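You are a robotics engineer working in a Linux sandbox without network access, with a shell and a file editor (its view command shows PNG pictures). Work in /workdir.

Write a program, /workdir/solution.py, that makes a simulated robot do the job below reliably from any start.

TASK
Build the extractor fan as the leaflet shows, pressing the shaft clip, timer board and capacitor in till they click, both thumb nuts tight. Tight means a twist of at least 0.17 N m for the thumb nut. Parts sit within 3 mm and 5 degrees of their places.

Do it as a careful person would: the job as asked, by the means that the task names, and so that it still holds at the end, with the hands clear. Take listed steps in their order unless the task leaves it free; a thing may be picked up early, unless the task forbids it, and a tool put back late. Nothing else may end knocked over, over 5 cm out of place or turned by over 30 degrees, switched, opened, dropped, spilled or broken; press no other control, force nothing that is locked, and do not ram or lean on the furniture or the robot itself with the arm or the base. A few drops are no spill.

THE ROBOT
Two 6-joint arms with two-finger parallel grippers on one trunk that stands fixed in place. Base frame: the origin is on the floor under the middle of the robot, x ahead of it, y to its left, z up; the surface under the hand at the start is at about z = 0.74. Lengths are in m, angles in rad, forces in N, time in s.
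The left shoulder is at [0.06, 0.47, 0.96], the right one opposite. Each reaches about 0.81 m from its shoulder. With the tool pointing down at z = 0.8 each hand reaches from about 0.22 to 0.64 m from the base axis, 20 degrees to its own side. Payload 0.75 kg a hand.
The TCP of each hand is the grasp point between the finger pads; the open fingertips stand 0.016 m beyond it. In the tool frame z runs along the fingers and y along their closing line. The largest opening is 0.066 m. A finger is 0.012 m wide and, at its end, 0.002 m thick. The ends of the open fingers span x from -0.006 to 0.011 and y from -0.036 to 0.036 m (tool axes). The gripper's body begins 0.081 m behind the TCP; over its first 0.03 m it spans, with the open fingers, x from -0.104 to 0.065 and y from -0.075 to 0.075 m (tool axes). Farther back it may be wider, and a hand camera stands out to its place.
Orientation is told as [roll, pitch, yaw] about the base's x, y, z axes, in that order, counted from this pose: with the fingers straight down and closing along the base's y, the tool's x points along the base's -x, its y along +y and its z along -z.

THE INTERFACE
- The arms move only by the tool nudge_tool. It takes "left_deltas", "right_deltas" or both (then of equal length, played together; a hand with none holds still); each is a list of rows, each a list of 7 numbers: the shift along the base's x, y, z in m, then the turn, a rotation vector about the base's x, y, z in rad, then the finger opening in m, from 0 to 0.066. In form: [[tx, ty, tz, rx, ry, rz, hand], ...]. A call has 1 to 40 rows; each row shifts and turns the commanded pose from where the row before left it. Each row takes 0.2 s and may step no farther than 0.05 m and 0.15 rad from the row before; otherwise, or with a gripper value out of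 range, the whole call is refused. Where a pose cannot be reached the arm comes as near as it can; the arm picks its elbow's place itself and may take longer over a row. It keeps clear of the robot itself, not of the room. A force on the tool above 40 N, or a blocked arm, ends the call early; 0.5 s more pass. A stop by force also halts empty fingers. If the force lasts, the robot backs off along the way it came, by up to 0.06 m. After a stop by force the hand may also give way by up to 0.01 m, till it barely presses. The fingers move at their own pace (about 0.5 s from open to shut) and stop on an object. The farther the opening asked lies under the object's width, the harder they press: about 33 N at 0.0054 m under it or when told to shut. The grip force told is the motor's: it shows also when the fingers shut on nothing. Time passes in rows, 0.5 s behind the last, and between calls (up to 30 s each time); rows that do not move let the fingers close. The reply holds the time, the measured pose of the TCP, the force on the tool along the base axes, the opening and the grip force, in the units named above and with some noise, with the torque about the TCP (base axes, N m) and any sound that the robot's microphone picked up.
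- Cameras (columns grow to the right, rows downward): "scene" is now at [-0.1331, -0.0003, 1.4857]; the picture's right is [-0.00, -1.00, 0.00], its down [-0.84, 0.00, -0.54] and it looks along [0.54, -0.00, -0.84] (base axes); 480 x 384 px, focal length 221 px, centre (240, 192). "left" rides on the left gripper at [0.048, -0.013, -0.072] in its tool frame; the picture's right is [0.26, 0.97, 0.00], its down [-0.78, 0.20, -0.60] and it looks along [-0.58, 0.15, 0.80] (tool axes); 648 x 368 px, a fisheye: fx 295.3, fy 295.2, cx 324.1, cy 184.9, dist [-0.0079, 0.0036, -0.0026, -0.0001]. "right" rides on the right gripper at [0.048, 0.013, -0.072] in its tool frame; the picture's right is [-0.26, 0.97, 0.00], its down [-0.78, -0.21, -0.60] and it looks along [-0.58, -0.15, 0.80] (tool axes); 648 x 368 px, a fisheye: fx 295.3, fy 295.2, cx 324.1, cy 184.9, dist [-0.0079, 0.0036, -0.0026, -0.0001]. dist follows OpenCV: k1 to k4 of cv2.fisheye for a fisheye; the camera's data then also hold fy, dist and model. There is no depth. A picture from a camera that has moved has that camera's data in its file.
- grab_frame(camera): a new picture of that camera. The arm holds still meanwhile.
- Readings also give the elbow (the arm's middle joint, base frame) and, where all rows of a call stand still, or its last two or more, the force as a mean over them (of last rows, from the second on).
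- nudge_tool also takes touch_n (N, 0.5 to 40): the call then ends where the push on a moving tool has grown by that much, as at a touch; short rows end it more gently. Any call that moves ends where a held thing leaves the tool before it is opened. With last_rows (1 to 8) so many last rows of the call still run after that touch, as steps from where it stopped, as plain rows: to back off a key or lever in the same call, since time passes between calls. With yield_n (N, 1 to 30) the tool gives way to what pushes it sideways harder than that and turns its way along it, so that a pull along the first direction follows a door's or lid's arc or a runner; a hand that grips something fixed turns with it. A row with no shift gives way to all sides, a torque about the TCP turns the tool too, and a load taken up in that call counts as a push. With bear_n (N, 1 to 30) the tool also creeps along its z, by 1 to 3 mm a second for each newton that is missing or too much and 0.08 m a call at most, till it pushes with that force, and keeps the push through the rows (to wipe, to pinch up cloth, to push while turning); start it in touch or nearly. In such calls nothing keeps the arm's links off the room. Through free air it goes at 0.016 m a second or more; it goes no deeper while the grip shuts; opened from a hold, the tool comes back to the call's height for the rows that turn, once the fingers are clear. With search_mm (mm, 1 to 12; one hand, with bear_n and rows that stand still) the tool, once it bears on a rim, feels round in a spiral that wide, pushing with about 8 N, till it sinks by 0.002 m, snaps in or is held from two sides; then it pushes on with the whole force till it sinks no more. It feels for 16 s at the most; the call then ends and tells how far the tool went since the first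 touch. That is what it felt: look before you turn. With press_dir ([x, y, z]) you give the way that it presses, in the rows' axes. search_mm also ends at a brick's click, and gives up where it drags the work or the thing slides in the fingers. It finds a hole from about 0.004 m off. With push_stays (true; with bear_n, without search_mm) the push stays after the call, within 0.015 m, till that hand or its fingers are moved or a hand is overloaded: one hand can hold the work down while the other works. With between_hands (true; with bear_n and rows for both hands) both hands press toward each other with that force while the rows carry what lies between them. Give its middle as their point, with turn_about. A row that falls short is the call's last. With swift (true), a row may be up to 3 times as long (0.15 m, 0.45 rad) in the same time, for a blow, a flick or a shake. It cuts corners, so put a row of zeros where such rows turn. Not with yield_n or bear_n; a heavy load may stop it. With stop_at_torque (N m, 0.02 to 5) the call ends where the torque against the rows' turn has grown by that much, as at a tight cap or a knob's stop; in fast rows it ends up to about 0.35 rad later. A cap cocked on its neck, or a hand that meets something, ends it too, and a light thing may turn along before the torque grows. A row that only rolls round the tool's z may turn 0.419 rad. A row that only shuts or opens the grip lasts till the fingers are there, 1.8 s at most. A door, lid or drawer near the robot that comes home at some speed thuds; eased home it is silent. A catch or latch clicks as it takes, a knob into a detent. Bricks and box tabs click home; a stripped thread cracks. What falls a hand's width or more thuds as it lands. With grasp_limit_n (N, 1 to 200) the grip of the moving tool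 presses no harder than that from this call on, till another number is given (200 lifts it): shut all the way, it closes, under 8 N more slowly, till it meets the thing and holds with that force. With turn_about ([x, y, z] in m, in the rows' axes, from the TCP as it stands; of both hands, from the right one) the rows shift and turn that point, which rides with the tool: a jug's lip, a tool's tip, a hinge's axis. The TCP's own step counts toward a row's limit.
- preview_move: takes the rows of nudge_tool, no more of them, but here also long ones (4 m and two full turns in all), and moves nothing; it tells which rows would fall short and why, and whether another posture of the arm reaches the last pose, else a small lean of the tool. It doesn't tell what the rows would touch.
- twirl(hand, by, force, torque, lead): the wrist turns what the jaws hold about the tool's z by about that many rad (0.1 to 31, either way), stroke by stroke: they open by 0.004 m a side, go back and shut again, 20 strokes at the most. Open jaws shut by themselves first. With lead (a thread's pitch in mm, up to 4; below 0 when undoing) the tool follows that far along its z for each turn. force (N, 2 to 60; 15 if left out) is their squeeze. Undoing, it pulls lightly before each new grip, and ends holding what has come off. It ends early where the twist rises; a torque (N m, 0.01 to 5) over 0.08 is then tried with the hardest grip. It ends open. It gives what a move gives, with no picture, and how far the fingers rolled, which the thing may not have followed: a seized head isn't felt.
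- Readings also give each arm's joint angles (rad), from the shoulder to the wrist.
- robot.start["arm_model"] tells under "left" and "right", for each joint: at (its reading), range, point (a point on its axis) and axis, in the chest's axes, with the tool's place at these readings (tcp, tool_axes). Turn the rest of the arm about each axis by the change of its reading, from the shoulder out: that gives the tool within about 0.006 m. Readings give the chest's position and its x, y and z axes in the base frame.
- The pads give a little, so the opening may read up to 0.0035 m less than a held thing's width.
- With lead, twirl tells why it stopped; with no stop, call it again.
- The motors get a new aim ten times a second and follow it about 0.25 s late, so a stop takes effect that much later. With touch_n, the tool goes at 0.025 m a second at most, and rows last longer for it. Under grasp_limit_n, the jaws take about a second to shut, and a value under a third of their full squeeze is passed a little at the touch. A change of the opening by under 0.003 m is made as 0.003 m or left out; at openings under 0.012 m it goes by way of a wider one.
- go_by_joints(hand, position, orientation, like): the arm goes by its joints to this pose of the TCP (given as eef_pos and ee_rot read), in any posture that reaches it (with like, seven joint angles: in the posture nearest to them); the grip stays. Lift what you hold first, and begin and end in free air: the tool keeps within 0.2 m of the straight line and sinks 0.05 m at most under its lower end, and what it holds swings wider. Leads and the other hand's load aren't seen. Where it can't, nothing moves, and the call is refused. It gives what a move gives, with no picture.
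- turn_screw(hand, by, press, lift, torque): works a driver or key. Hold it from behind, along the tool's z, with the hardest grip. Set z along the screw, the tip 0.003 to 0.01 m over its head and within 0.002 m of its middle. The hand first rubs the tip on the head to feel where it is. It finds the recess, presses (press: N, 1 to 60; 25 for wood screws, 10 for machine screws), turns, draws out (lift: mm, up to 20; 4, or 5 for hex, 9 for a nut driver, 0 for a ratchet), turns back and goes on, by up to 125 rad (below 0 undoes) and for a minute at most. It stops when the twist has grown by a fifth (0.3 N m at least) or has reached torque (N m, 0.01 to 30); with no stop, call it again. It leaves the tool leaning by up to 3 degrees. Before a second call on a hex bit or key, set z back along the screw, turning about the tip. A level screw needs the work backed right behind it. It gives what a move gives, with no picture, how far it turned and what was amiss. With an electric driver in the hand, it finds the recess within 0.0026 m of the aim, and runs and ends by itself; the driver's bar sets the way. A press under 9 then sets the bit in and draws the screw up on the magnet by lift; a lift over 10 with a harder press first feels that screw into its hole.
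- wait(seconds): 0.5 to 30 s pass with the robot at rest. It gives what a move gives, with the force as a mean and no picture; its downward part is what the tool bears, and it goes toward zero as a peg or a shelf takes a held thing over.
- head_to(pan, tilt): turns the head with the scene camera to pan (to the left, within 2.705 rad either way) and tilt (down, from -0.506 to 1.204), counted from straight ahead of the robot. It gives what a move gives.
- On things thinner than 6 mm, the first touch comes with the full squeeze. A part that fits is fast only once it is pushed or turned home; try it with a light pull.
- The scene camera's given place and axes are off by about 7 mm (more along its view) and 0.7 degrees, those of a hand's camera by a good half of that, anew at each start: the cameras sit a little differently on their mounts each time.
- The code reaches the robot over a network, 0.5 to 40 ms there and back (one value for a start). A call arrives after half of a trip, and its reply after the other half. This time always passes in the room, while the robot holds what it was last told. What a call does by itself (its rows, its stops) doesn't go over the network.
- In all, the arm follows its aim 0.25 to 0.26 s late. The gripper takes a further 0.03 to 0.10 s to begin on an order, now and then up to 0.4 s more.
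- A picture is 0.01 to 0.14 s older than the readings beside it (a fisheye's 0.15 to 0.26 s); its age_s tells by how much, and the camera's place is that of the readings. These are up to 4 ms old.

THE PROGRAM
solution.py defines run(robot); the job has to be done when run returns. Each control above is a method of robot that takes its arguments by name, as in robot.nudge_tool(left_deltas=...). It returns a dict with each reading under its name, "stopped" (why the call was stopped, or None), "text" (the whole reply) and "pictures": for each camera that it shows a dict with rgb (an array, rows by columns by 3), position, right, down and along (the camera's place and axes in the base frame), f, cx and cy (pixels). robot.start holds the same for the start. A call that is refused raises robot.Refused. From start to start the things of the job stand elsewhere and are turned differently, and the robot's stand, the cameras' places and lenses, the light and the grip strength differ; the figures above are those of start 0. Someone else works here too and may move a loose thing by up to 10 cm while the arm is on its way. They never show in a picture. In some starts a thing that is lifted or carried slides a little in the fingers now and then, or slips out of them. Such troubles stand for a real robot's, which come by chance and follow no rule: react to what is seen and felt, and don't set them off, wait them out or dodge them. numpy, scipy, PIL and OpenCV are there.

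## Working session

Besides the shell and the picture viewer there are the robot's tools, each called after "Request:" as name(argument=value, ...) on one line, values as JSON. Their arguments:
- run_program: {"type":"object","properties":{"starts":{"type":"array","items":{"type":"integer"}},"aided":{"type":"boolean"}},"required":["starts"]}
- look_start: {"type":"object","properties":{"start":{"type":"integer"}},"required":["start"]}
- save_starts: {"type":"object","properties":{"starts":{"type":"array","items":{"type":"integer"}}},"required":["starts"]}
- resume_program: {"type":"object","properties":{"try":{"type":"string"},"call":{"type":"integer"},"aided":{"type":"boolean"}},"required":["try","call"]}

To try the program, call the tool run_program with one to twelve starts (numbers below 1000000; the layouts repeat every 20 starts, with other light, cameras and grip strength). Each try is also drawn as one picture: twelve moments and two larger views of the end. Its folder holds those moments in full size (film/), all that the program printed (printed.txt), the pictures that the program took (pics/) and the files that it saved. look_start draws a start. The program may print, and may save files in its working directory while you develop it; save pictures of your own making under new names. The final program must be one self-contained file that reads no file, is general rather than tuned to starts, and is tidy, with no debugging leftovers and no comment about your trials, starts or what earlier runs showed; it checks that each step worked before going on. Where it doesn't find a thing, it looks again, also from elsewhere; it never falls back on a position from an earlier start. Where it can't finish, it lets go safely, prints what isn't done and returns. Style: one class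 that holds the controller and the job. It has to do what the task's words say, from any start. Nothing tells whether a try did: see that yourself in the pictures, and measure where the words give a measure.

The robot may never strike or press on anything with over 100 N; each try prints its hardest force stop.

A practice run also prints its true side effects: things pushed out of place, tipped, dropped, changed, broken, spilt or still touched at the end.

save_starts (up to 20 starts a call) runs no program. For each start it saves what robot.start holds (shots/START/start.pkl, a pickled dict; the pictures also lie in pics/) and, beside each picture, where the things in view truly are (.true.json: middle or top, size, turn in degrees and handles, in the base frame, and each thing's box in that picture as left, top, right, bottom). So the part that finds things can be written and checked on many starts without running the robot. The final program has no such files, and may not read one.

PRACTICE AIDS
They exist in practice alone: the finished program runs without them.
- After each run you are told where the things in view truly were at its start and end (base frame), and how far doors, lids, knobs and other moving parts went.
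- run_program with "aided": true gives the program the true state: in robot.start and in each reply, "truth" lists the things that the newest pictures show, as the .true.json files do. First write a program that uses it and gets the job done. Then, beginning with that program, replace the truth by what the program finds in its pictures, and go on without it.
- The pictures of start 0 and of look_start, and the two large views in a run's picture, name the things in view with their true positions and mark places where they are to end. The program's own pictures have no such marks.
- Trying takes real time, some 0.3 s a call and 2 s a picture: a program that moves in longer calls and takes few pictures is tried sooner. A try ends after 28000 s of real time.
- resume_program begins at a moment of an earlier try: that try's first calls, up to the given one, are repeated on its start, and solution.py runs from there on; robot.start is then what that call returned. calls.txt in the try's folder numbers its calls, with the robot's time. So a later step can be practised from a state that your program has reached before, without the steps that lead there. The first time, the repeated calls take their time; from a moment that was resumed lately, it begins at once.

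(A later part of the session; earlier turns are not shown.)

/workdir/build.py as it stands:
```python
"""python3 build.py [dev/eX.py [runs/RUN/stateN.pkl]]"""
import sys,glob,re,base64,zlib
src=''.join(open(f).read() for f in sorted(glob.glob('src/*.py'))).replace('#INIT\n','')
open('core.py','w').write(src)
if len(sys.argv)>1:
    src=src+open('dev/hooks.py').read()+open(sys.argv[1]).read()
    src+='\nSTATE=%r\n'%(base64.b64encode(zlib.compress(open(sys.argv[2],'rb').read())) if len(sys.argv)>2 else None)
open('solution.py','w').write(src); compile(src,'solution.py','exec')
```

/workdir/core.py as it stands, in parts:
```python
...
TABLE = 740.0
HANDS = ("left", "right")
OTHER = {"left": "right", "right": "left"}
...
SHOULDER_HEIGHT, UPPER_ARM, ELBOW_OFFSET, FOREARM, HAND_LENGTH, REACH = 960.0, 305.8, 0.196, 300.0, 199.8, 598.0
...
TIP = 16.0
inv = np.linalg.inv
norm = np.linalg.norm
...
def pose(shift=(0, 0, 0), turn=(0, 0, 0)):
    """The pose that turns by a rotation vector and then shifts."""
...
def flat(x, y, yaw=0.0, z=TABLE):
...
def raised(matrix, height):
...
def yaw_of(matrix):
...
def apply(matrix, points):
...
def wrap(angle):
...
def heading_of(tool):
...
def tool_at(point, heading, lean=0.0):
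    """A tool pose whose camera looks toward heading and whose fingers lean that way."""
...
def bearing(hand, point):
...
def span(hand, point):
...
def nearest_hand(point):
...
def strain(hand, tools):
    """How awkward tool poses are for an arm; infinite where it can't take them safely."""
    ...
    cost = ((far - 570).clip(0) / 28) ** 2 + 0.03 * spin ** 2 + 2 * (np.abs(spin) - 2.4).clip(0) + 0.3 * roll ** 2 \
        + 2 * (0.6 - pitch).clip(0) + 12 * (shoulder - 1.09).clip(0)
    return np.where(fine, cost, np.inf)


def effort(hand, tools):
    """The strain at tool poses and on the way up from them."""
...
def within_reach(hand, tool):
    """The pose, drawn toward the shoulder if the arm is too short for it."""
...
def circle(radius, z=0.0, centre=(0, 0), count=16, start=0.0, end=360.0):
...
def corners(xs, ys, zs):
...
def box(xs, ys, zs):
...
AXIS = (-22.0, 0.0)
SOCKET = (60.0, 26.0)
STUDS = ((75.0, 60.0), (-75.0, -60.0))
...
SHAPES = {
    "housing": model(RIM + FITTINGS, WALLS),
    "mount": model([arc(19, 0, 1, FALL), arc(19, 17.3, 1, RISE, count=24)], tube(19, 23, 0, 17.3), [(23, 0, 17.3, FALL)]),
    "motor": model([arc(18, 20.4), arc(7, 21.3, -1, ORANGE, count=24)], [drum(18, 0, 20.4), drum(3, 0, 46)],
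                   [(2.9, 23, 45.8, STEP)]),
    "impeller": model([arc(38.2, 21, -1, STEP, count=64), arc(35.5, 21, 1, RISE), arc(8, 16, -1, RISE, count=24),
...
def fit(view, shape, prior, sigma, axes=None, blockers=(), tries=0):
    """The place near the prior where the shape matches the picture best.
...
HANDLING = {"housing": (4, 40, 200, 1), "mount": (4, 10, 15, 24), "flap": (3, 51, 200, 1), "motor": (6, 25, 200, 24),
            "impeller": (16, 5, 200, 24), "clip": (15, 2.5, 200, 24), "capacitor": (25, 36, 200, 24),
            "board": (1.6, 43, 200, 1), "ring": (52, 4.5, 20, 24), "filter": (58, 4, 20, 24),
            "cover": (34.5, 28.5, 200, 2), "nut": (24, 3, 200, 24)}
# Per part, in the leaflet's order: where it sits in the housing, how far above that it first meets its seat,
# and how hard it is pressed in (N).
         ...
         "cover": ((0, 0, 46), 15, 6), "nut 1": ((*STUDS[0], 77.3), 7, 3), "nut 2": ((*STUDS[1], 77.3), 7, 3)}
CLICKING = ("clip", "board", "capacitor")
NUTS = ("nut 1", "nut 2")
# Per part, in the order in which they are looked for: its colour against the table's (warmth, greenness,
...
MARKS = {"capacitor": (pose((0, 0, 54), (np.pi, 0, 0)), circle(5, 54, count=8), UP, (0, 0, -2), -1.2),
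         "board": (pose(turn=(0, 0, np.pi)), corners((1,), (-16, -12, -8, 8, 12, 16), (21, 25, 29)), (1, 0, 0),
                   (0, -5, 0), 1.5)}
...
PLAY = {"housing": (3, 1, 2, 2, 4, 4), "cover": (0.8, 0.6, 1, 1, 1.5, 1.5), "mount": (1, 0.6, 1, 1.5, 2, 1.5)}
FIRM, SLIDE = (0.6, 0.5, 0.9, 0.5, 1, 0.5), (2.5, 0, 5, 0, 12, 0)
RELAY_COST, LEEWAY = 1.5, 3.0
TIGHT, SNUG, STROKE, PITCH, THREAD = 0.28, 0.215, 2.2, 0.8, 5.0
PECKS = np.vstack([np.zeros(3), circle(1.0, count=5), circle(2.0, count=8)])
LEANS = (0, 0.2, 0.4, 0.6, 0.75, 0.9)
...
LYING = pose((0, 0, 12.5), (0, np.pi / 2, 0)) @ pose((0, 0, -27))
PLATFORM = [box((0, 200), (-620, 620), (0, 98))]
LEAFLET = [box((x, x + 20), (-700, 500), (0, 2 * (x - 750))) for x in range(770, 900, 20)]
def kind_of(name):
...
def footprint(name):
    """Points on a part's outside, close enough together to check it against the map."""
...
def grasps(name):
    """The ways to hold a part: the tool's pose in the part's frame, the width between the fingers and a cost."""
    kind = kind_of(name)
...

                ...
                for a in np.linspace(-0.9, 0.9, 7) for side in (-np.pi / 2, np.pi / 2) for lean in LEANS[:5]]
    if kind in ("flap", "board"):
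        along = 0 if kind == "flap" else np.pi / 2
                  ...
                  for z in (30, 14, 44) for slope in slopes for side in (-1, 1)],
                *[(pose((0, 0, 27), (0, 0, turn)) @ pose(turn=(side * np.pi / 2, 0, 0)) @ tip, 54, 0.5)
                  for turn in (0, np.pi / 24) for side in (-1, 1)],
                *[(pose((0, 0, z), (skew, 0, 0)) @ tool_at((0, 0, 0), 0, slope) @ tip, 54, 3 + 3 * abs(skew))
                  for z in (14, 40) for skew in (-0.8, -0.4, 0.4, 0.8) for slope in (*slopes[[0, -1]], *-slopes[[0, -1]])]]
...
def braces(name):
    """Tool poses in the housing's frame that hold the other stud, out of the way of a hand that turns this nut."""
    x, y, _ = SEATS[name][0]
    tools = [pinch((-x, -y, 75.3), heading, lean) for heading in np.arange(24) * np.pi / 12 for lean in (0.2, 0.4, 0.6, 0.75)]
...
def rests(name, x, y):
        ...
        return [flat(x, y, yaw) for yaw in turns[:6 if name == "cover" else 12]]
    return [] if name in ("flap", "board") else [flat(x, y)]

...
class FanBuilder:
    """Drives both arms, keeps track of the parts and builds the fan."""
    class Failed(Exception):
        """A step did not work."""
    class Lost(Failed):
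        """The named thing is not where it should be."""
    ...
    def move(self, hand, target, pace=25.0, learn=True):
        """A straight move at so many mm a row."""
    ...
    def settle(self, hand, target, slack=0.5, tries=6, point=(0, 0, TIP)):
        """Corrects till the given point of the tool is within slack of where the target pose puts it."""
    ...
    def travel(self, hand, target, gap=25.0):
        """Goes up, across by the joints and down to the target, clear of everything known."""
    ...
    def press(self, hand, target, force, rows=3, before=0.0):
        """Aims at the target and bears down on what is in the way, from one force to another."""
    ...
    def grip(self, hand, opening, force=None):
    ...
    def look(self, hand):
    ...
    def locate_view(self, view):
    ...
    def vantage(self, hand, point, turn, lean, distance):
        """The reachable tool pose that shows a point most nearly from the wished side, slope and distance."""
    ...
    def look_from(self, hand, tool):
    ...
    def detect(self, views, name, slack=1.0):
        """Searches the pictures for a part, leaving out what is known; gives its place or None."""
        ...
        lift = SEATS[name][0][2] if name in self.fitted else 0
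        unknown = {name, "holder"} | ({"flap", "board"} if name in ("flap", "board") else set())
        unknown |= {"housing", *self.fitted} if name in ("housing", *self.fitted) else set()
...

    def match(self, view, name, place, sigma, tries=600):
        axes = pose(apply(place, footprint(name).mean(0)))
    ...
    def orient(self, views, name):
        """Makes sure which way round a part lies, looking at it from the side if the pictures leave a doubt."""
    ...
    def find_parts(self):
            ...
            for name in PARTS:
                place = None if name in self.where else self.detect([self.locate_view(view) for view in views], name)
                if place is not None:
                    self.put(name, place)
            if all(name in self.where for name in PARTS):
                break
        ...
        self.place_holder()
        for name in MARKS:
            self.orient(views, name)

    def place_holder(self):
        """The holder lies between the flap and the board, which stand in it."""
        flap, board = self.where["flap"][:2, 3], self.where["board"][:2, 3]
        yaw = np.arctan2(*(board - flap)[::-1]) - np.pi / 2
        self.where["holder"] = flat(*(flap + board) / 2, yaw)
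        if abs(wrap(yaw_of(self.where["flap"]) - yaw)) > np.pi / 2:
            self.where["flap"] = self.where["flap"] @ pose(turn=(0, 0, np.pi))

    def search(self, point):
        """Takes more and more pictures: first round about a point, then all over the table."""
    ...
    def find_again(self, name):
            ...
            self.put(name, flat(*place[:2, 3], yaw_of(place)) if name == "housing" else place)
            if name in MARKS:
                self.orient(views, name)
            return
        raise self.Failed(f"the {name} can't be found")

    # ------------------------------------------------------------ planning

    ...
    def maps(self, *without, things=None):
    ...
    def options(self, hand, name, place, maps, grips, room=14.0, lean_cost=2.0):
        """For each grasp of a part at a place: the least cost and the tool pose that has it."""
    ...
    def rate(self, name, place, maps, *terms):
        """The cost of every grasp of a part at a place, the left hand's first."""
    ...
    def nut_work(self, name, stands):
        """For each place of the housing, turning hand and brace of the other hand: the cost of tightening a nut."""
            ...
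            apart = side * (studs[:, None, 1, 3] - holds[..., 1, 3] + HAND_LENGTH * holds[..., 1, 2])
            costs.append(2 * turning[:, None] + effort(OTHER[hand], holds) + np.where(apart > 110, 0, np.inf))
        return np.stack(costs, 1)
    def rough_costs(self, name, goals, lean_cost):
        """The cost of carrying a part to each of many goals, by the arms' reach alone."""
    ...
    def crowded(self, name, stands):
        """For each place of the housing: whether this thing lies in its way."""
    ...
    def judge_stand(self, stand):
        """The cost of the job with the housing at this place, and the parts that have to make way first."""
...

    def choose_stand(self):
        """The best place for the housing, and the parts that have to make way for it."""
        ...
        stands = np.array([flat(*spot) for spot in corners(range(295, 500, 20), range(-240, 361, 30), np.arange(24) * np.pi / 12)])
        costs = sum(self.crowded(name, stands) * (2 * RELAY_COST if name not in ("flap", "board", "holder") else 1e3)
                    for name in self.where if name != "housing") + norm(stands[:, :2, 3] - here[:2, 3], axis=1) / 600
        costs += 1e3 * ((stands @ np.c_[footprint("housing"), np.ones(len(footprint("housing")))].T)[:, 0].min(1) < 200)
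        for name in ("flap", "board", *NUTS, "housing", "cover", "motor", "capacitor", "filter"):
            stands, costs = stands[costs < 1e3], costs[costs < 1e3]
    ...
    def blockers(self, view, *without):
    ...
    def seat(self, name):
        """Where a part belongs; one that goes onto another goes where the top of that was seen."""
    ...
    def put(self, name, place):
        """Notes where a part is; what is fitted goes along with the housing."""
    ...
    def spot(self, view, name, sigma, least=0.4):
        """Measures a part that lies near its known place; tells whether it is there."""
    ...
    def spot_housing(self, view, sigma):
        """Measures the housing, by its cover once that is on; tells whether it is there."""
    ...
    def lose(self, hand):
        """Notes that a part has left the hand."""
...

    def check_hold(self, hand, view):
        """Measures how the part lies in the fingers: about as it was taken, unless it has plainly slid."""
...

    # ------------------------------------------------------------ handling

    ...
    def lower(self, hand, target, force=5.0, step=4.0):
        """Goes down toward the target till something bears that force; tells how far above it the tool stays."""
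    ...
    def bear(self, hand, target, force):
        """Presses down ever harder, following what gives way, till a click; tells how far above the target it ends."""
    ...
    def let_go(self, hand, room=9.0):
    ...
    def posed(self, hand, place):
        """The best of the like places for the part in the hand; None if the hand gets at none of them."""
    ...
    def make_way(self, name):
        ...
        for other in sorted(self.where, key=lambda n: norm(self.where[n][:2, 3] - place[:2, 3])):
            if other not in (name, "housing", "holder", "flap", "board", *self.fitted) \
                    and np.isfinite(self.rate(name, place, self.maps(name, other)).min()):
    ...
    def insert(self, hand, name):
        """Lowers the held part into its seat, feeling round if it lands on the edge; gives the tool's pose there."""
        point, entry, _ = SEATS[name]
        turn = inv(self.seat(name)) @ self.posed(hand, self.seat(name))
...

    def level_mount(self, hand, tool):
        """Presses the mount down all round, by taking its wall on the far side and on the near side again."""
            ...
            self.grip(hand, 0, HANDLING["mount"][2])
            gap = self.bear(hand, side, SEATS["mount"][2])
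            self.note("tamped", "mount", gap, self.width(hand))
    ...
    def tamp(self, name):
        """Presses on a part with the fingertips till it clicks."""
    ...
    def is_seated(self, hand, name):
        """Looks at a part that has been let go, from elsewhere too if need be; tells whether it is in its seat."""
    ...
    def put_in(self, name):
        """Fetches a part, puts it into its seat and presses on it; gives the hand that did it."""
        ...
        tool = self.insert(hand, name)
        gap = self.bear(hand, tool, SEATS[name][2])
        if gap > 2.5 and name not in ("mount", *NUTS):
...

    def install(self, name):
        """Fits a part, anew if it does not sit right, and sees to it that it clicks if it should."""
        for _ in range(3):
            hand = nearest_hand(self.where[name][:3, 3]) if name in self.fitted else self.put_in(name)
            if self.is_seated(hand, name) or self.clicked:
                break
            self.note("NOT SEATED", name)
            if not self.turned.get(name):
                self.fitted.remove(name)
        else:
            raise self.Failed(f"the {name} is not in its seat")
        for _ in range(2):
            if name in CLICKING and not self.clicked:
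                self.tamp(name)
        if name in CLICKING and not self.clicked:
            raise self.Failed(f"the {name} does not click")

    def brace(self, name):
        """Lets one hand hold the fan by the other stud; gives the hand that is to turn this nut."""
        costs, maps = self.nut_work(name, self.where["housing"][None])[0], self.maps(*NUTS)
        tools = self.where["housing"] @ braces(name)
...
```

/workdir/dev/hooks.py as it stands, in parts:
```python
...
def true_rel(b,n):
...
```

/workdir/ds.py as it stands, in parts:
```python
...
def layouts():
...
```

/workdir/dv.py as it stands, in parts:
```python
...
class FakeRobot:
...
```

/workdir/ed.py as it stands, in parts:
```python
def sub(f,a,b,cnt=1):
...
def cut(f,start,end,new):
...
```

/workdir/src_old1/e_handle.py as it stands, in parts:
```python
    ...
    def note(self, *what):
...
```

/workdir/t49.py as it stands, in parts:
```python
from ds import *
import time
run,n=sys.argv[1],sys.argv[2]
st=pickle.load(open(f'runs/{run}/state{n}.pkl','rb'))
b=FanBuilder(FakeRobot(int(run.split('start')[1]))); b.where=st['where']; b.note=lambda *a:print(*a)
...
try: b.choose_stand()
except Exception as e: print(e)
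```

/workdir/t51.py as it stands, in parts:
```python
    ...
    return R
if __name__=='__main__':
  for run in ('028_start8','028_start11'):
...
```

```bash
cd /workdir && cat > /tmp/e1.py <<'E'
from ed import *
sub('a_geom','''    fine = (far < REACH) & (np.abs(swing) < 1.9) & (shoulder > -0.7) & (shoulder < 1.19) & (elbow < 2.6) \\
        & (np.abs(roll) < 1.3) & (pitch > 0.15) & (pitch < 2.08) & (np.abs(spin) < 2.9)
''','''    fine = (far < REACH) & (np.abs(swing) < 1.9) & (shoulder > -0.7) & (shoulder < 1.225) & (elbow < 2.6) \\
        & (np.abs(roll) < 1.3) & (pitch > 0.15) & (pitch < 2.08) & (np.abs(spin) < 2.9) \\
        & ((tools[:, 0, 3] > 232) | (tools[:, 2, 3] > 880))
''')
sub('a_geom','+ 12 * (shoulder - 1.09).clip(0)','+ 12 * (shoulder - 1.09).clip(0) + 200 * (shoulder - 1.185).clip(0)')
sub('cc_parts','PLATFORM = [box((0, 200), (-620, 620), (0, 98))]','PLATFORM = [box((0, 200), (-620, 620), (0, 106))]')
cut('cc_parts','# Per part, in the leaflet','CLICKING =','''# Per part, in the leaflet's order: where it sits in the housing, how far above that it first meets its seat, below
# which height it has surely entered, and how hard it is pressed in (N).
SEATS = {"mount": ((*AXIS, 4), 8, 4.5, 10), "flap": ((-48.9, 64.1, 4), 47, 42, 8),
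         "motor": ((*AXIS, 4), 18, 14, 18), "impeller": ((*AXIS, 26), 24, 20, 12),
         "clip": ((*AXIS, 41), 9, 5.5, 20), "board": ((60, -34, 6), 13, 6, 20),
         "capacitor": ((*SOCKET, 4), 17, 13.5, 20), "ring": ((*AXIS, 50.3), 6, 2.5, 5),
         "filter": ((*AXIS, 53), 12, 8, 5), "cover": ((0, 0, 46), 15, 11, 6),
         "nut 1": ((*STUDS[0], 77.3), 7, 3.5, 3), "nut 2": ((*STUDS[1], 77.3), 7, 3.5, 3)}
''')
sub('cc_parts','x, y, _ = SEATS[name][0]','x, y, _ = SEATS[name][0]')
sub('cc_parts','PECKS = np.vstack([np.zeros(3), circle(1.0, count=5), circle(2.0, count=8)])','PECKS = np.vstack([np.zeros((2, 3)), circle(1.0, count=5), circle(2.0, count=8)])')
sub('f_job','SEATS["mount"][2]','SEATS["mount"][3]')
sub('f_job','gap = self.bear(hand, tool, SEATS[name][2])','gap = self.bear(hand, tool, SEATS[name][3])')
cut('f_job','        point, entry, _ = SEATS[name]','    def level_mount','''        point, entry, inside, _ = SEATS[name]
        turn = inv(self.seat(name)) @ self.posed(hand, self.seat(name))

        def target(height, shift=np.zeros(3)):
            return pose(shift + (0, 0, height)) @ self.seat(name) @ turn @ inv(self.held[hand][1])

        def align(sigma, shift):
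            view = self.look(hand)
            self.check_hold(hand, view)
            if name != "cover" and not self.spot_housing(view, sigma):
                raise self.Lost("housing")
            self.settle(hand, target(entry + 12, shift), 1.0, 2)
            self.settle(hand, target(entry + 4, shift), 0.4, 5, self.held[hand][1][:3, 3])

        self.travel(hand, within_reach(hand, target(max(entry + 24, 76 - point[2]))))
        align((4, 4, 1, 0.3, 0.3, 2), PECKS[0])
        self.clicked = False
        for shift in PECKS:
            align((1, 1, 0.5, 0.2, 0.2, 0.5), shift)
            if norm((self.tool(hand) - target(0, shift))[:2, 3]) > 3:
                raise self.Failed(f"the hand does not get over the seat of the {name}")
            gap = self.lower(hand, target(-2, shift)) - 2
            if gap > inside - 0.5:
                gap = self.bear(hand, target(0, shift), 10)
            self.note("inserted", name, shift, gap)
            if gap < inside or self.clicked:
                return target(0, shift)
            self.move(hand, target(entry + 8, shift), 2)
        raise self.Failed(f"the {name} does not go into its seat")

''')
cut('f_job','    def install(self, name):','    def brace(','''    def install(self, name):
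        """Fits a part, and fits it anew if it does not sit right or does not click when it should."""
        for _ in range(3):
            hand = nearest_hand(self.where[name][:3, 3]) if name in self.fitted else self.put_in(name)
            done = self.is_seated(hand, name)
            if name in CLICKING:
                for _ in range(2):
                    if done and not self.clicked:
                        self.tamp(name)
                done = self.clicked
            if done:
                return
            self.note("NOT SEATED", name)
            if not self.turned.get(name):
                self.fitted.remove(name)
            if name in MARKS:
                self.orient([], name)
        raise self.Failed(f"the {name} does not click" if name in CLICKING else f"the {name} is not in its seat")

''')
cut('e_handle','    def check_hold(self, hand, view):','    # ------------------------------------------------------------ handling','''    def fit_hold(self, view, hold, sigma, tries=600):
        """Measures the part in the fingers, near a supposed hold."""
        name, tool = self.held[view["hand"]][0], view["tool"]
        found = fit(view, SHAPES[kind_of(name)], tool @ hold, sigma, tool @ pose((2, 0, 9)), self.blockers(view, name), tries)
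        return {**found, "hold": inv(tool) @ found["place"]}

    def check_hold(self, hand, view):
        """Measures how the part lies in the fingers: about as it was taken, unless two pictures show that it slid."""
        name = self.held[hand][0]
        width, play = HANDLING[kind_of(name)][0], np.array(PLAY.get(name, FIRM), float)
        found, slid = self.fit_hold(view, self.taken[hand], play), self.fit_hold(view, self.taken[hand], play + SLIDE, 3000)
        self.note("hold", name, found, "slid", slid)
        if slid["match"] > max(0.5, found["match"] + 0.15) and slid["found"] > 1.2 * found["found"] + 4:
            self.move(hand, within_reach(hand, raised(view["tool"], 30)), 8)
            view = self.look(hand)
            found, slid = (self.fit_hold(view, hold, play) for hold in (self.taken[hand], slid["hold"]))
            self.note("hold again", name, found, "slid", slid)
            if slid["match"] > max(0.45, found["match"] + 0.1) and slid["found"] > 1.15 * found["found"] + 2:
                found, self.taken[hand] = slid, slid["hold"]
                self.note("SLID", name)
        if self.width(hand) < width / 3 and (width > 5 or found["match"] < 0.4):
            self.lose(hand)
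        if found["match"] > 0.3:
            self.held[hand] = name, found["hold"]

''')
sub('dd_survey','''                place = None if name in self.where else self.detect([self.locate_view(view) for view in views], name)
                if place is not None:
                    self.put(name, place)
''','''                for finder in (self.beside_board, self.detect)[name != "flap":]:
                    place = None if name in self.where else finder([self.locate_view(view) for view in views], name)
                    if place is not None:
                        self.put(name, place)
''')
sub('dd_survey','''        for name in MARKS:
            self.orient(views, name)

''','''        for name in MARKS:
            self.orient(views, name)
        for name in SEATS:
            point = apply(self.where[name], footprint(name).mean(0))
            hand = nearest_hand(point)
            tool = self.vantage(hand, point, 0, 0, 170) if span(hand, point) > 700 else None
            if tool is not None:
                self.spot(self.look_from(hand, tool), name, (8, 8, 1, 0.3, 0.3, 5))

''')
sub('dd_survey','''    def match(self, view, name''','''    def beside_board(self, views, name):
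        """Searches the pictures for a part in the holder's other slot; gives its place or None."""
        if "board" not in self.where:
            return None
        board = self.where["board"]
        views = sorted(views, key=lambda view: norm(view["camera"][:3, 3] - board[:3, 3]))[:6]
        places = [flat(*apply(board, (side, 0, 0))[:2], yaw_of(board) + np.pi / 2, TABLE + 10) for side in (-47, 47)]
        best = max((self.match(view, name, place, (4, 4, 1, 0.5, 0.5, 3)) for place in places for view in views),
                   key=lambda found: found["found"] * found["match"])
        return best["place"] if best["match"] > 0.5 else None

    def match(self, view, name''')
sub('dd_survey','''            if name in MARKS:
                self.orient(views, name)
            return
''','''            if name in MARKS:
                self.orient(views, name)
            if name in STANDING and norm((last - self.where["holder"])[:2, 3]) < 40:
                self.shift_holder(name, last)
            return
''')
sub('dd_survey','''    def search(self, point):''','''    def shift_holder(self, name, last):
        """Takes it that the holder, with what else stands in it, went along with a part that was moved."""
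        turn = wrap(2 * (yaw_of(self.where[name]) - yaw_of(last))) / 2
        change = flat(*self.where[name][:2, 3], turn) @ inv(flat(*last[:2, 3]))
        for other in {"holder", *STANDING} - {name, *self.fitted}:
            self.where[other] = change @ self.where[other]

    def search(self, point):''')
sub('cc_parts','NUTS = (','STANDING = ("flap", "board")\nNUTS = (')
for f in ('cc_parts','dd_survey','de_plan','e_handle'):
    s=open(f'src/{f}.py').read()
    s=s.replace('in ("flap", "board"):','in STANDING:').replace('in ("flap", "board") else','in STANDING else').replace('{"flap", "board"} if','set(STANDING) if').replace('("flap", "board", "holder")','(*STANDING, "holder")').replace('"holder", "flap", "board", *self','"holder", *STANDING, *self').replace('("flap", "board", *NUTS','(*STANDING, *NUTS')
    open(f'src/{f}.py','w').write(s)
E
cat ed.py; PYTHONPATH=. python3 /tmp/e1.py && python3 build.py && grep -n '"flap", "board"' src/*.py; python3 t50.py | tail -12; python3 t49.py 027_start11 62 | tail -8
```

```text
def sub(f,a,b,cnt=1):
    f='src/'+f+'.py' if '/' not in f else f
    s=open(f).read(); assert s.count(a)>=1,(f,a); open(f,'w').write(s.replace(a,b) if cnt==0 else s.replace(a,b,cnt))
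def cut(f,start,end,new):
    f='src/'+f+'.py' if '/' not in f else f
    s=open(f).read(); i=s.index(start); j=s.index(end,i+1) if end else len(s); open(f,'w').write(s[:i]+new+s[j:])
src/cc_parts.py:19:STANDING = ("flap", "board")
capacitor [752, 748, 748, 748, 736, 732, 740, 732, 736, 748, 748, 748]
motor [744, 744]
mount [740, 740]
impeller [736, 736]
clip [736, 736]
ring [736, 736]
filter [736, 736]
cover [752, 752]
nut 1 [736, 736]
housing [680, 756, 744, 728, 712, 728, 744, 756]
flap [736, 728, 712, 684, 652, 616, 588, 616, 652, 684, 712, 728]
board [588, 616, 652, 684, 712, 728, 736, 728, 712, 684, 652, 616]
capacitor [637. -12.] -82 pick inf free 11.0
mount [277. -36.] 0 pick 0.0 free 0.0
clip [486.  43.] 0 pick 0.1 free 0.1
nut 1 [535. 499.] 0 pick 0.0 free 0.0
nut 2 [510. 373.] 0 pick 0.0 free 0.0
motor [330. 152.] 0 pick 0.0 free 0.0
holder [ 439. -162.] -64
stand [315.   0.] -165.00000000000003 ['mount'] 22.459635720505243 [  inf 22.46 22.49 24.44 23.29 23.12 22.69 22.99 24.62 23.33 24.56 25.22]
```

```bash
cd /workdir && cat > /tmp/e1.py <<'E'
from ed import *
sub('cc_parts','''                *[(pose((0, 0, 27), (0, 0, turn)) @ pose(turn=(side * np.pi / 2, 0, 0)) @ tip, 54, 0.5)
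                  for turn in (0, np.pi / 24) for side in (-1, 1)],
''','''                *[(pose((0, 0, 27), (0, 0, turn)) @ pose(turn=(side * np.pi / 2, 0, 0)) @ raised(tip, -short), 54, 0.5 + short / 3)
                  for turn in (0, np.pi / 24) for side in (-1, 1) for short in (0, 6)],
''')
E
PYTHONPATH=. python3 /tmp/e1.py && python3 build.py && python3 t50.py | grep "^capacitor" | tail -1; cat > t33b.py <<'E'
from ds import *
import time
L=layouts(); rng=np.random.default_rng(int(sys.argv[2]))
for s in eval(sys.argv[1]):
    out=[]
    for k in range(4):
        d=rng.normal(size=2)*7
        b=FanBuilder(FakeRobot(s)); b.where={n:pose((*d,0))@T if min(span(h,T[:3,3]) for h in HANDS)<700 else T for n,T in L[s].items()}
        b.note=lambda *a: out.append('%s %d %s %.0f/%d'%(a[1].round(),round(a[2]),len(a[3]),a[4],np.isfinite(a[5]).sum()))
        try: b.choose_stand()
        except b.Failed as e: pass
    print(s,*out,sep=' | ',flush=True)
E
(python3 t33b.py "range(0,10)" 1 > a.txt &  python3 t33b.py "range(10,20)" 2 > b.txt; wait); cat a.txt b.txt
```

```text
capacitor [752, 748, 748, 748, 736, 736, 744, 736, 736, 748, 748, 748]
0 | [295.  30.] -90 1 16/11 | [295.  30.] -90 1 15/11 | [295.  30.] -90 1 16/11 | [335.  60.] 150 1 15/10
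1 | [295.   0.] -90 0 21/11 | [295.   0.] -90 0 21/11 | [295.   0.] -90 0 20/11 | [295.   0.] -90 0 21/11
2 | [335.  90.] -15 1 14/11 | [295.  90.] -90 1 14/11 | [335.  90.] -15 1 14/11 | [335.  90.] -15 1 14/11
3 | [355.   0.] 0 0 16/11 | [315.  30.] -120 0 18/11 | [315.  30.] -120 0 18/11 | [355.   0.] 0 0 19/11
4 | [295.   0.] -90 0 18/11 | [295.   0.] -90 0 19/11 | [295.   0.] -90 0 17/11 | [295.   0.] -90 0 19/11
5 | [315.  60.] 180 1 21/11 | [315.  60.] 180 1 22/11 | [315.  60.] -120 1 23/11 | [315.  60.] -120 1 23/11
6 | [335.  90.] 60 1 23/11 | [335.  60.] -30 2 23/11 | [315.  30.] 15 1 24/11 | [335.  30.] 30 1 21/11
7 | [315.  30.] -165 0 14/11 | [335.  30.] 150 1 17/11 | [295.  30.] -90 0 15/11 | [315.  30.] -165 1 17/11
8 | [315. 150.] 15 1 25/1 | [315. 150.] 15 1 25/5 | [315. 150.] 15 1 24/4 | [315. 150.] 15 0 22/1
9 | [315. -60.] -90 1 14/11 | [315. -60.] -90 1 15/11 | [335. -30.] -90 2 17/11 | [315. -60.] -90 1 17/10
10 | [605. 171.] 72 0 inf/0 | [601. 157.] 72 0 inf/0 | [315. 120.] 15 0 23/7 | [602. 180.] 72 0 inf/0
11 | [315.   0.] 180 1 20/11 | [315.   0.] 180 1 20/11 | [315.   0.] 180 1 20/11 | [315.   0.] 180 1 20/11
12 | [315.  60.] 180 0 15/11 | [315.  60.] 180 0 14/11 | [315.  60.] 180 0 15/11 | [315.  60.] 180 0 14/11
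13 | [295.  90.] -90 2 19/9 | [295.  60.] -90 2 19/9 | [335.  30.] 15 2 18/8 | [295.  60.] -90 2 19/9
14 | [315.  30.] 90 0 12/5 | [315.  30.] 90 0 11/5 | [295.   0.] -90 0 11/10 | [335.  30.] 60 1 14/9
15 | [335. 120.] 45 1 25/7 | [335.  90.] 30 1 25/11 | [315. 120.] -165 1 24/6 | [335. 120.] 45 1 25/5
16 | [315. 120.] 180 0 13/11 | [315.  90.] -165 0 11/11 | [295.  60.] -90 1 14/11 | [295.  60.] -90 1 14/11
17 | [315.  30.] -165 0 21/12 | [390.  34.] -178 0 16/12 | [396.  38.] -178 0 17/12 | [390.  39.] -178 0 16/12
18 | [315.  60.] -165 2 24/11 | [315.  90.] -120 1 21/11 | [295.  90.] -90 1 22/11 | [295.  60.] -90 1 22/11
19 | [295.  90.] -90 0 17/11 | [315.  60.] -105 0 17/11 | [315.  90.] -120 0 17/10 | [315.  90.] 180 0 17/11
```

```bash
cd /workdir && grep -n "=====" runs/027_start5/out.txt | tail -4; ls runs/027_start5/*.pkl; grep -n "SLOTS =" -A3 src/b_shapes.py; sed -n 125,172p src/b_shapes.py; cat > dev/e31.py <<'E'
def experiment(b):
    H=b.where['housing']; b.log(H[:3,3],np.degrees(yaw_of(H)))
    for c in ((78,-62),(-78,62),(0,-64),(80,0)):
        p=apply(H,(*c,72.3)); hand=nearest_hand(p); o=OTHER[hand]
        tool=tool_at(p,bearing(hand,p),0.6)@pose((-2,0,-TIP))
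        b.spot_housing(b.look_from(hand,raised(tool,35)),(4,4,3,.3,.3,2))
        H=b.where['housing']; p=apply(H,(*c,72.3)); tool=tool_at(p,bearing(hand,p),0.6)@pose((-2,0,-TIP))
        b.grip(hand,0,200); b.settle(hand,raised(tool,9),0.8,3); b.clicked=False
        b.lower(hand,raised(tool,-3),4,3)
        for f in (6,12):
            b.press(hand,b.tool(hand),f); b.log(c,hand,f,b.tool(hand)[:3,3]-tool[:3,3],b.reading[hand+'_mean force'])
            b.look(hand); true_rel(b,'cover')
        b.let_go(hand); b.look(hand); true_rel(b,'cover')
E
```

```text
441:[596 988s] ===== install filter
477:[641 1053s] ===== install cover
502:[686 1120s] ===== fasten nut 1
587:[870 1460s] ===== fasten nut 2
runs/027_start5/state0.pkl
runs/027_start5/state137.pkl
runs/027_start5/state224.pkl
runs/027_start5/state301.pkl
runs/027_start5/state348.pkl
runs/027_start5/state391.pkl
runs/027_start5/state429.pkl
runs/027_start5/state472.pkl
runs/027_start5/state555.pkl
runs/027_start5/state596.pkl
runs/027_start5/state641.pkl
runs/027_start5/state686.pkl
runs/027_start5/state70.pkl
runs/027_start5/state870.pkl
runs/027_start5/views.pkl
91:SLOTS = [(a, b, 9.5 * row) for a, b in ((-62, -24.3), (-20, 20), (24.3, 62)) for row in range(-6, 7)
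92-         if a != -20 or abs(row) > 2]
93-FLAP_BORDER = [((22.7, 0, 2), (22.7, 0, 44)), ((22.7, 0, 44.5), (17.5, 0, 44.5)), ((15.7, 0, 46), (13.4, 0, 58)),
94-               ((9, 0, 62), (-9, 0, 62)), ((-13.4, 0, 58), (-15.7, 0, 46)), ((-17.5, 0, 44.5), (-22.7, 0, 44.5)),
FINGER = [np.vstack([corners((-3, 7), (0, 1.5), (16,)), corners((-27, 17), (3, 22), (-36,))]),
          np.vstack([corners((-27, 17), (3, 22), (-33,)), corners((-35, 26), (4, 25), (-44, -70))])]


FINGER_SKIN = np.array([(x, y, z) for z in range(16, -72, -4) for y in np.linspace(0, min(2.5 + 0.37 * (16 - z), 26), 3)
                        for x in np.linspace(max(-4 - 0.45 * (16 - z), -36), min(8 + 0.25 * (16 - z), 27), 5)])
HAND_SKIN = np.vstack([corners(np.linspace(-38, 32, 6), np.linspace(-77, 77, 11), (-79, -96)),
                       corners(np.linspace(-110, 65, 13), np.linspace(-30, 30, 5), (-81, -96, -111)),
                       corners((45, 60), (-25, 0, 25), (-68,)), *[circle(50, z) for z in range(-130, -260, -25)]])


def fingers(width):
    return [solid((piece + (0, width / 2, 0)) * (1, side, 1)) for piece in FINGER for side in (-1, 1)]


def finger_skin(width):
    return np.vstack([(FINGER_SKIN + (0, width / 2, 0)) * (1, side, 1) for side in (-1, 1)])


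# ---------------------------------------------------------------- the room as a map of heights

CELL = 2.0


def relief(things):
    """Heights over a grid on the table, from pairs of a place and solids."""
    heights = np.full((1000, 500), TABLE, np.float32)
    for points in sorted((apply(place, s[1]) for place, solids in things for s in solids), key=lambda p: p[:, 2].max()):
        cells = np.round((points[:, :2] + (0, 1000)) / CELL * 16).astype(np.int32)
        cv2.fillConvexPoly(heights, cv2.convexHull(cells), float(points[:, 2].max()), shift=4)
    return heights


def widened(heights, margin):
    size = 2 * int(round(margin / CELL)) + 1
    return cv2.dilate(heights, cv2.getStructuringElement(cv2.MORPH_ELLIPSE if size < 12 else cv2.MORPH_RECT, (size, size)))


def margins(heights):
    """The map widened for the fingers (tightly and roomily) and for the rest of the hand."""
    return [widened(heights, margin) for margin in (2, 6, 8)]


def headroom(heights, points):
    """How far the lowest of the points is above the map."""
    cells = np.round((points[..., :2] + (0, 1000)) / CELL).astype(int)
    return (points[..., 2] - heights[cells[..., 1].clip(0, 999), cells[..., 0].clip(0, 499)]).min(-1)
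```

```bash
cd /workdir && python3 build.py dev/e31.py runs/027_start5/state686.pkl
```

```text
(no output)
```

Request:
resume_program(try="027_start5", call=686, aided=true)

```text
start 5: the program ran to its end; ended at 1224 s after 74 calls; force stops 0; side effects: none; picture: runs/029_start5/film.png
truly, at the start (base frame, m): fan housing middle [0.514, 0.131, 0.782], turned -83.0 degrees; draught flap middle [0.402, -0.097, 0.781], turned -110.0 degrees; rubber motor mount middle [0.67, 0.155, 0.748], turned 138.0 degrees; fan motor middle [0.421, 0.298, 0.763], turned -83.0 degrees; blue impeller middle [0.362, 0.473, 0.75], turned -32.0 degrees; grey inlet ring middle [0.691, 0.418, 0.747], turned 93.0 degrees; round lint filter middle [0.304, -0.238, 0.747], turned -105.0 degrees; grille cover middle [0.621, -0.087, 0.76], turned 95.0 degrees; red shaft clip middle [0.385, 0.099, 0.746], turned -160.0 degrees; timer board middle [0.441, -0.112, 0.779], turned 160.0 degrees; capacitor middle [0.44, -0.306, 0.752], turned 49.0 degrees; thumb nut middle [0.453, -0.012, 0.747], turned -68.0 degrees; thumb nut middle [0.672, 0.222, 0.747], turned -43.0 degrees; small slotted holder middle [0.424, -0.105, 0.756], turned -110.0 degrees
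truly, at the end (base frame, m): fan housing middle [0.325, 0.018, 0.782], turned -119.0 degrees; grey inlet ring middle [0.325, 0.043, 0.797], turned 4.0 degrees; round lint filter middle [0.325, 0.043, 0.8], turned 31.0 degrees; grille cover middle [0.314, 0.023, 0.809], turned 61.0 degrees; timer board middle [0.253, -0.017, 0.775], turned -120.0 degrees; thumb nut middle [0.453, -0.012, 0.747], turned -68.0 degrees; thumb nut middle [0.672, 0.222, 0.747], turned -43.0 degrees; small slotted holder middle [0.422, -0.105, 0.756], turned -112.0 degrees
```

```bash
cd /workdir && grep -v "lower\|spot" runs/029_start5/out.txt | cut -c1-150
```

```text
[686 1120s] [315.03  25.47 739.59] -120.15
[698 1140s] (78, -62) right 6 [-0.39  0.53 -1.45] [1.09, 2.12, 3.76]
[699 1140s] TRUE cover [ 0.3  -1.03 68.  ] 180 5 H (array([322.,  20., 782.]), -120.0)
[700 1141s] (78, -62) right 12 [-0.38  0.08 -1.57] [1.04, 2.81, 9.41]
[701 1141s] TRUE cover [ 0.8  -1.89 68.  ] 180 5 H (array([322.,  20., 782.]), -120.0)
[704 1145s] TRUE cover [ 0.09 -1.03 69.  ] 180 5 H (array([323.,  20., 782.]), -119.0)
[717 1169s] (-78, 62) left 6 [ 0.85 -0.2   1.52] [1.2, -0.85, 4.04]
[718 1169s] TRUE cover [-0.4  -0.16 67.  ] 180 2 H (array([323.,  20., 782.]), -119.0)
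[719 1170s] (-78, 62) left 12 [0.63 0.15 1.51] [1.02, -1.23, 8.47]
[720 1170s] TRUE cover [-0.4  -0.16 67.  ] 180 2 H (array([323.,  20., 782.]), -119.0)
[723 1174s] TRUE cover [ 0.47  0.33 66.  ] 180 0 H (array([321.,  19., 782.]), -119.0)
[732 1186s] (0, -64) left 6 [-0.15  0.08  2.24] [0.59, -0.66, 4.86]
[733 1186s] TRUE cover [ 0.47  0.33 67.  ] 180 4 H (array([321.,  19., 782.]), -119.0)
[734 1188s] (0, -64) left 12 [-0.39  0.65  2.2 ] [1.5, -2.18, 9.93]
[735 1188s] TRUE cover [ 0.09 -1.03 68.  ] 180 5 H (array([321.,  19., 782.]), -119.0)
[738 1191s] TRUE cover [-0.2  -0.16 66.  ] 180 0 H (array([323.,  20., 782.]), -120.0)
[754 1219s] (80, 0) right 6 [-0.45  0.03  1.71] [0.72, 0.88, 4.21]
[755 1219s] TRUE cover [ 1.17 -0.53 68.  ] 180 5 H (array([323.,  20., 782.]), -120.0)
[756 1221s] (80, 0) right 12 [-1.13 -0.65  1.41] [2.32, 3.59, 7.68]
[757 1221s] TRUE cover [ 1.17 -0.53 68.  ] 180 5 H (array([323.,  20., 782.]), -120.0)
[760 1224s] TRUE cover [ 0.96 -0.54 69.  ] 180 5 H (array([325.,  18., 782.]), -119.0)
[760 1224s] cpu 1.54
```

```bash
cd /workdir && python3 build.py && cat > t53.py <<'E'
from ds import *
L=layouts()
for n in L[0]:
    P=np.array([apply(L[s][n],footprint(n).mean(0))[:2] for s in range(20) if n in L[s]]); print(n,P.min(0).round(),P.max(0).round())
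print([(*L[s]['holder'][:2,3].round().astype(int).tolist(),round(np.degrees(yaw_of(L[s]['holder'])))) for s in range(20)])
def gap(a,b):
    return norm(a[:,None,:2]-b[None,:,:2],axis=2).min()
print(sorted(round(min(gap(apply(L[s][a],footprint(a)),apply(L[s][b],footprint(b))) for a in L[s] for b in L[s] if a<b and not {a,b}<={'flap','board','holder'})) for s in range(20)))
E
python3 t53.py; sed -n 84,90p src/b_shapes.py
```

```text
housing [354.  19.] [628. 341.]
flap [ 321. -190.] [550. 105.]
mount [279. -45.] [698. 555.]
motor [271.  -2.] [593. 440.]
impeller [319. 180.] [647. 681.]
ring [303. 180.] [739. 599.]
filter [ 271. -426.] [599. -50.]
cover [ 510. -356.] [719. -57.]
clip [312. -48.] [708. 623.]
board [ 360. -194.] [586. 124.]
capacitor [ 312. -339.] [641. 101.]
nut 1 [217. -12.] [697. 542.]
nut 2 [ 354. -131.] [672. 487.]
holder [ 343. -193.] [570. 115.]
[(536, -53, -96), (416, -193, -95), (351, -78, -80), (465, -140, -110), (466, -88, -80), (424, -105, -110), (384, -103, -80), (483, -82, -70), (343, 8, -76), (514, -114, -97), (402, -13, -92), (435, -161, -96), (388, -103, -87), (367, -98, -82), (570, 115, -64), (413, -25, -73), (456, -61, -101), (459, -190, -90), (381, -92, -65), (466, -17, -112)]
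[16, 18, 24, 24, 27, 27, 27, 27, 28, 29, 30, 30, 32, 33, 37, 38, 38, 39, 39, 43]
            line((52, -8, 5), (52, -58, 5), (-1, 0, 0), RISE), line((54, -4.1, 18.8), (65, -4.1, 18.8), (0, 1, 0), RISE)]
WALLS = [*[box((-90, 90), (s * 72.5, s * 75), (0, 52)) for s in (-1, 1)],
         *[box((s * 87.5, s * 90), (-75, 75), (0, 52)) for s in (-1, 1)],
         *tube(53.7, 57, 0, 56.3, AXIS, -180, 90), *tube(50.5, 54, 0, 50.5, AXIS, -180, 90),
         box((-75.6, -73), (0, 73), (0, 50.3)), box((-24.8, -22.2), (52, 73), (0, 50.3)),
         *[drum(5.5, 0, 69.6, stud) for stud in STUDS], *[drum(3, 69, 84, stud) for stud in STUDS],
         box((-72, -25), (75, 98), (0, 43.3)), box((-90, 90), (-75, 75), (0, 4))]
```

```bash
cd /workdir && cat > rl.py <<'E'
"random layouts like the real ones"
from ds import *
from scipy.spatial import cKDTree
L=layouts()
def random_layout(seed):
    rng=np.random.default_rng(seed)
    while True:
        W={}; pts=[]
        for n in ('holder','housing','cover','ring','impeller','filter','mount','motor','capacitor','clip','nut 1','nut 2'):
            for _ in range(60):
                s=rng.integers(20)
                if n not in L[s]: continue
                T=L[s][n]; c=apply(T,footprint(n).mean(0)); yaw=rng.uniform(-.15,.15) if n=='holder' else rng.integers(4)*np.pi/2+rng.uniform(-.2,.2) if n in('housing','cover') else rng.uniform(0,6.28)
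                C=pose((*(c[:2]+rng.uniform(-35,35,2)),0),(0,0,yaw))@pose((-c[0],-c[1],0)); T=C@T
                P=apply(T,footprint(n))[:,:2]; c=P.mean(0)
                if min(span(h,c) for h in HANDS)>(665 if n=='housing' else 633 if n=='holder' else 737) or P[:,0].min()<215 or P[:,0].max()>790: continue
                if pts and cKDTree(np.vstack(pts)).query(P)[0].min()<22: continue
                W[n]=T; pts.append(P)
                if n=='holder':
                    for o in ('flap','board'): W[o]=C@L[s][o]
                break
            else: break
        else: return W
if __name__=='__main__':
    import time
    for seed in eval(sys.argv[1]):
        b=FanBuilder(FakeRobot(0)); b.where=random_layout(seed); t=time.time(); H=b.where['holder']
        b.note=lambda *a: print(seed,'holder',H[:2,3].round(),round(np.degrees(yaw_of(H))),'->',a[1].round(),round(a[2]),len(a[3]),'%.0f n%d %.0fs'%(a[4],np.isfinite(a[5]).sum(),time.time()-t),flush=True)
        try: b.choose_stand()
        except b.Failed as e: pass
E
(timeout 560 python3 rl.py "range(0,60)" > a.txt &  timeout 560 python3 rl.py "range(60,120)" > b.txt; wait); cat a.txt b.txt > r0.txt; wc -l r0.txt; grep -E "inf|n[12] " r0.txt
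```

```text
120 r0.txt
6 holder [334.  -1.] -79 -> [315. 150.] 15 2 32 n2 1s
92 holder [333.  -4.] -83 -> [315. 150.] 15 0 17 n1 1s
95 holder [324.  -0.] -69 -> [315. 150.] 15 1 27 n2 1s
```

```bash
cd /workdir && cat > /tmp/e1.py <<'E'
from ed import *
sub('a_geom','''(np.abs(spin) < 2.9) \\
        & ((tools[:, 0, 3] > 232) | (tools[:, 2, 3] > 880))
''','''(np.abs(spin) < 2.9)
''')
sub('de_plan','''            costs.append(2 * turning[:, None] + effort(OTHER[hand], holds) + np.where(apart > 110, 0, np.inf))''',
'''            clear = (apart > 110) & (studs[:, :1, 3] > 236)
            costs.append(2 * turning[:, None] + effort(OTHER[hand], holds) + np.where(clear, 0, np.inf))''')
cut('de_plan','    def choose_stand(self):',None,'''    def rank_stands(self, stands):
        """The best of these places for the housing: for each the cost, the parts in its way and the place."""
        here = self.where["housing"]
        costs = norm(stands[:, :2, 3] - here[:2, 3], axis=1) / 600
        for name in set(self.where) - {"housing"}:
            costs += self.crowded(name, stands) * (1e3 if name in (*STANDING, "holder") else 2 * RELAY_COST)
        costs += 1e3 * ((footprint("housing") @ stands[:, 0, :3].T + stands[:, 0, 3]).min(0) < 200)
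        for name in (*STANDING, *NUTS, "housing", "cover", "motor", "capacitor", "filter"):
            stands, costs = stands[costs < 1e3], costs[costs < 1e3]
            if not len(stands):
                return []
            if name in NUTS:
                costs += self.nut_work(name, stands).min((1, 2))
            elif name == "housing":
                costs += self.rough_costs(name, stands, 2.0)
            else:
                costs += self.rough_costs(name, stands @ pose(SEATS[name][0]), 4.0) * (4 if name == "motor" else 1)
        choices, lifts = [], self.rate("housing", here, self.maps("housing"))
        while len(choices) < 40 and costs.min() < 1e3 and sum(choice[0] < 1e3 for choice in choices) < 10:
            stand = stands[costs.argmin()]
            costs[np.abs(stands - stand)[:, :2].max(1)[:, [0, 3]].dot((1 / 0.3, 1 / 35)) < 1] = np.inf
            total, in_way = self.judge_stand(stand)
            drops = self.rate("housing", stand, self.maps("housing", *in_way))
            carry = min((lifts + drops).min(), lifts.min() + drops.min() + 4 * RELAY_COST)
            choices.append((total + carry + 2 * RELAY_COST, in_way, stand))
        return choices

    def choose_stand(self):
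        """The best place for the housing, and the parts that have to make way for it."""
        grid = corners(range(295, 500, 20), range(-240, 361, 30), np.arange(24) * np.pi / 12)
        choices = [(*self.judge_stand(self.where["housing"]), self.where["housing"])]
        for shift in corners((0, 10), (0, 15), (0, np.pi / 24)):
            choices += self.rank_stands(np.array([flat(*spot) for spot in grid + shift]))
            if sum(choice[0] < 1e3 for choice in choices) >= 8:
                break
        total, in_way, stand = min(choices, key=lambda choice: choice[0])
        self.note("stand", stand[:2, 3], np.degrees(yaw_of(stand)), in_way, total, np.array([c[0] for c in choices]))
        if not np.isfinite(total):
            raise self.Failed("there is no place for the housing at which the hands can fit every part")
        return stand, in_way
''')
sub('de_plan','for name in set(self.where) - {"housing"}:','for name in (*SEATS, "holder"):')
E
PYTHONPATH=. python3 /tmp/e1.py && python3 build.py && (python3 t33b.py "[8,5,13,6]" 1 > a.txt &  python3 t33b.py "[10,14,15,11]" 2 > b.txt; wait); cat a.txt b.txt; python3 -c "
from ds import *
print(layouts()[10]['nut 1'][:2,3])"
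```

```text
8 | [315. 150.] 7 0 21/8 | [315. 135.] 7 0 19/9 | [315. 150.] 7 0 21/8 | [315. 150.] 7 0 22/8
5 | [315.  60.] -120 1 23/10 | [315.  60.] -120 1 23/10 | [315.  60.] -120 1 22/10 | [315.  60.] -120 1 22/10
13 | [315.  60.] -90 2 19/10 | [315.  60.] -165 2 19/10 | [315.  60.] -90 2 19/10 | [315.  60.] -165 2 19/10
6 | [315.  30.] -75 2 23/10 | [335.  90.] 60 1 22/10 | [335.  90.] 60 1 23/10 | [335.  30.] 105 1 21/10
10 | [335. 120.] 30 0 21/11 | [601. 157.] 72 0 inf/0 | [315. 120.] 15 0 23/15 | [315. 120.] 15 0 23/10
14 | [315.  30.] 90 0 12/10 | [315.  30.] 90 0 12/10 | [315.  30.] 90 0 11/10 | [315.  30.] 90 0 12/10
15 | [335.  90.] 30 1 26/10 | [335.  90.] 30 1 25/10 | [315. 120.] -165 1 27/8 | [315. 120.] -165 1 27/14
11 | [315.  30.] 180 1 20/10 | [315.   0.] 180 1 21/10 | [315.   0.] 180 1 20/10 | [315.  30.] 180 1 20/10
[217. 324.]
```

```bash
cd /workdir && python3 - <<'E'
from ed import *
sub('cc_parts','PLATFORM = [box((0, 200), (-620, 620), (0, 106))]','PLATFORM = [box((0, 192), (-620, 620), (0, 108))]')
E
python3 build.py && python3 - <<'E'
from ds import *
b=FanBuilder(FakeRobot(10)); W=layouts()[10]
for dx in (0,-5,-10,-15,-20):
    b.where={n:pose((dx,0,0))@T for n,T in W.items()}; n='nut 1'
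    c,t=b.options('left',n,b.where[n],b.maps(n),grasps(n)); print(dx,c,np.degrees(heading_of(t[c.argmin()])))
E
python3 build.py dev/full.py
```

```text
0 [ inf  inf 1.75 1.88 2.35  inf] -169.00000000000003
-5 [ inf  inf 1.96 1.88 3.36  inf] -169.00000000000003
-10 [ inf  inf  inf 2.89  inf  inf] -169.00000000000003
-15 [inf inf inf inf inf inf] -79.0
-20 [inf inf inf inf inf inf] -79.0
```

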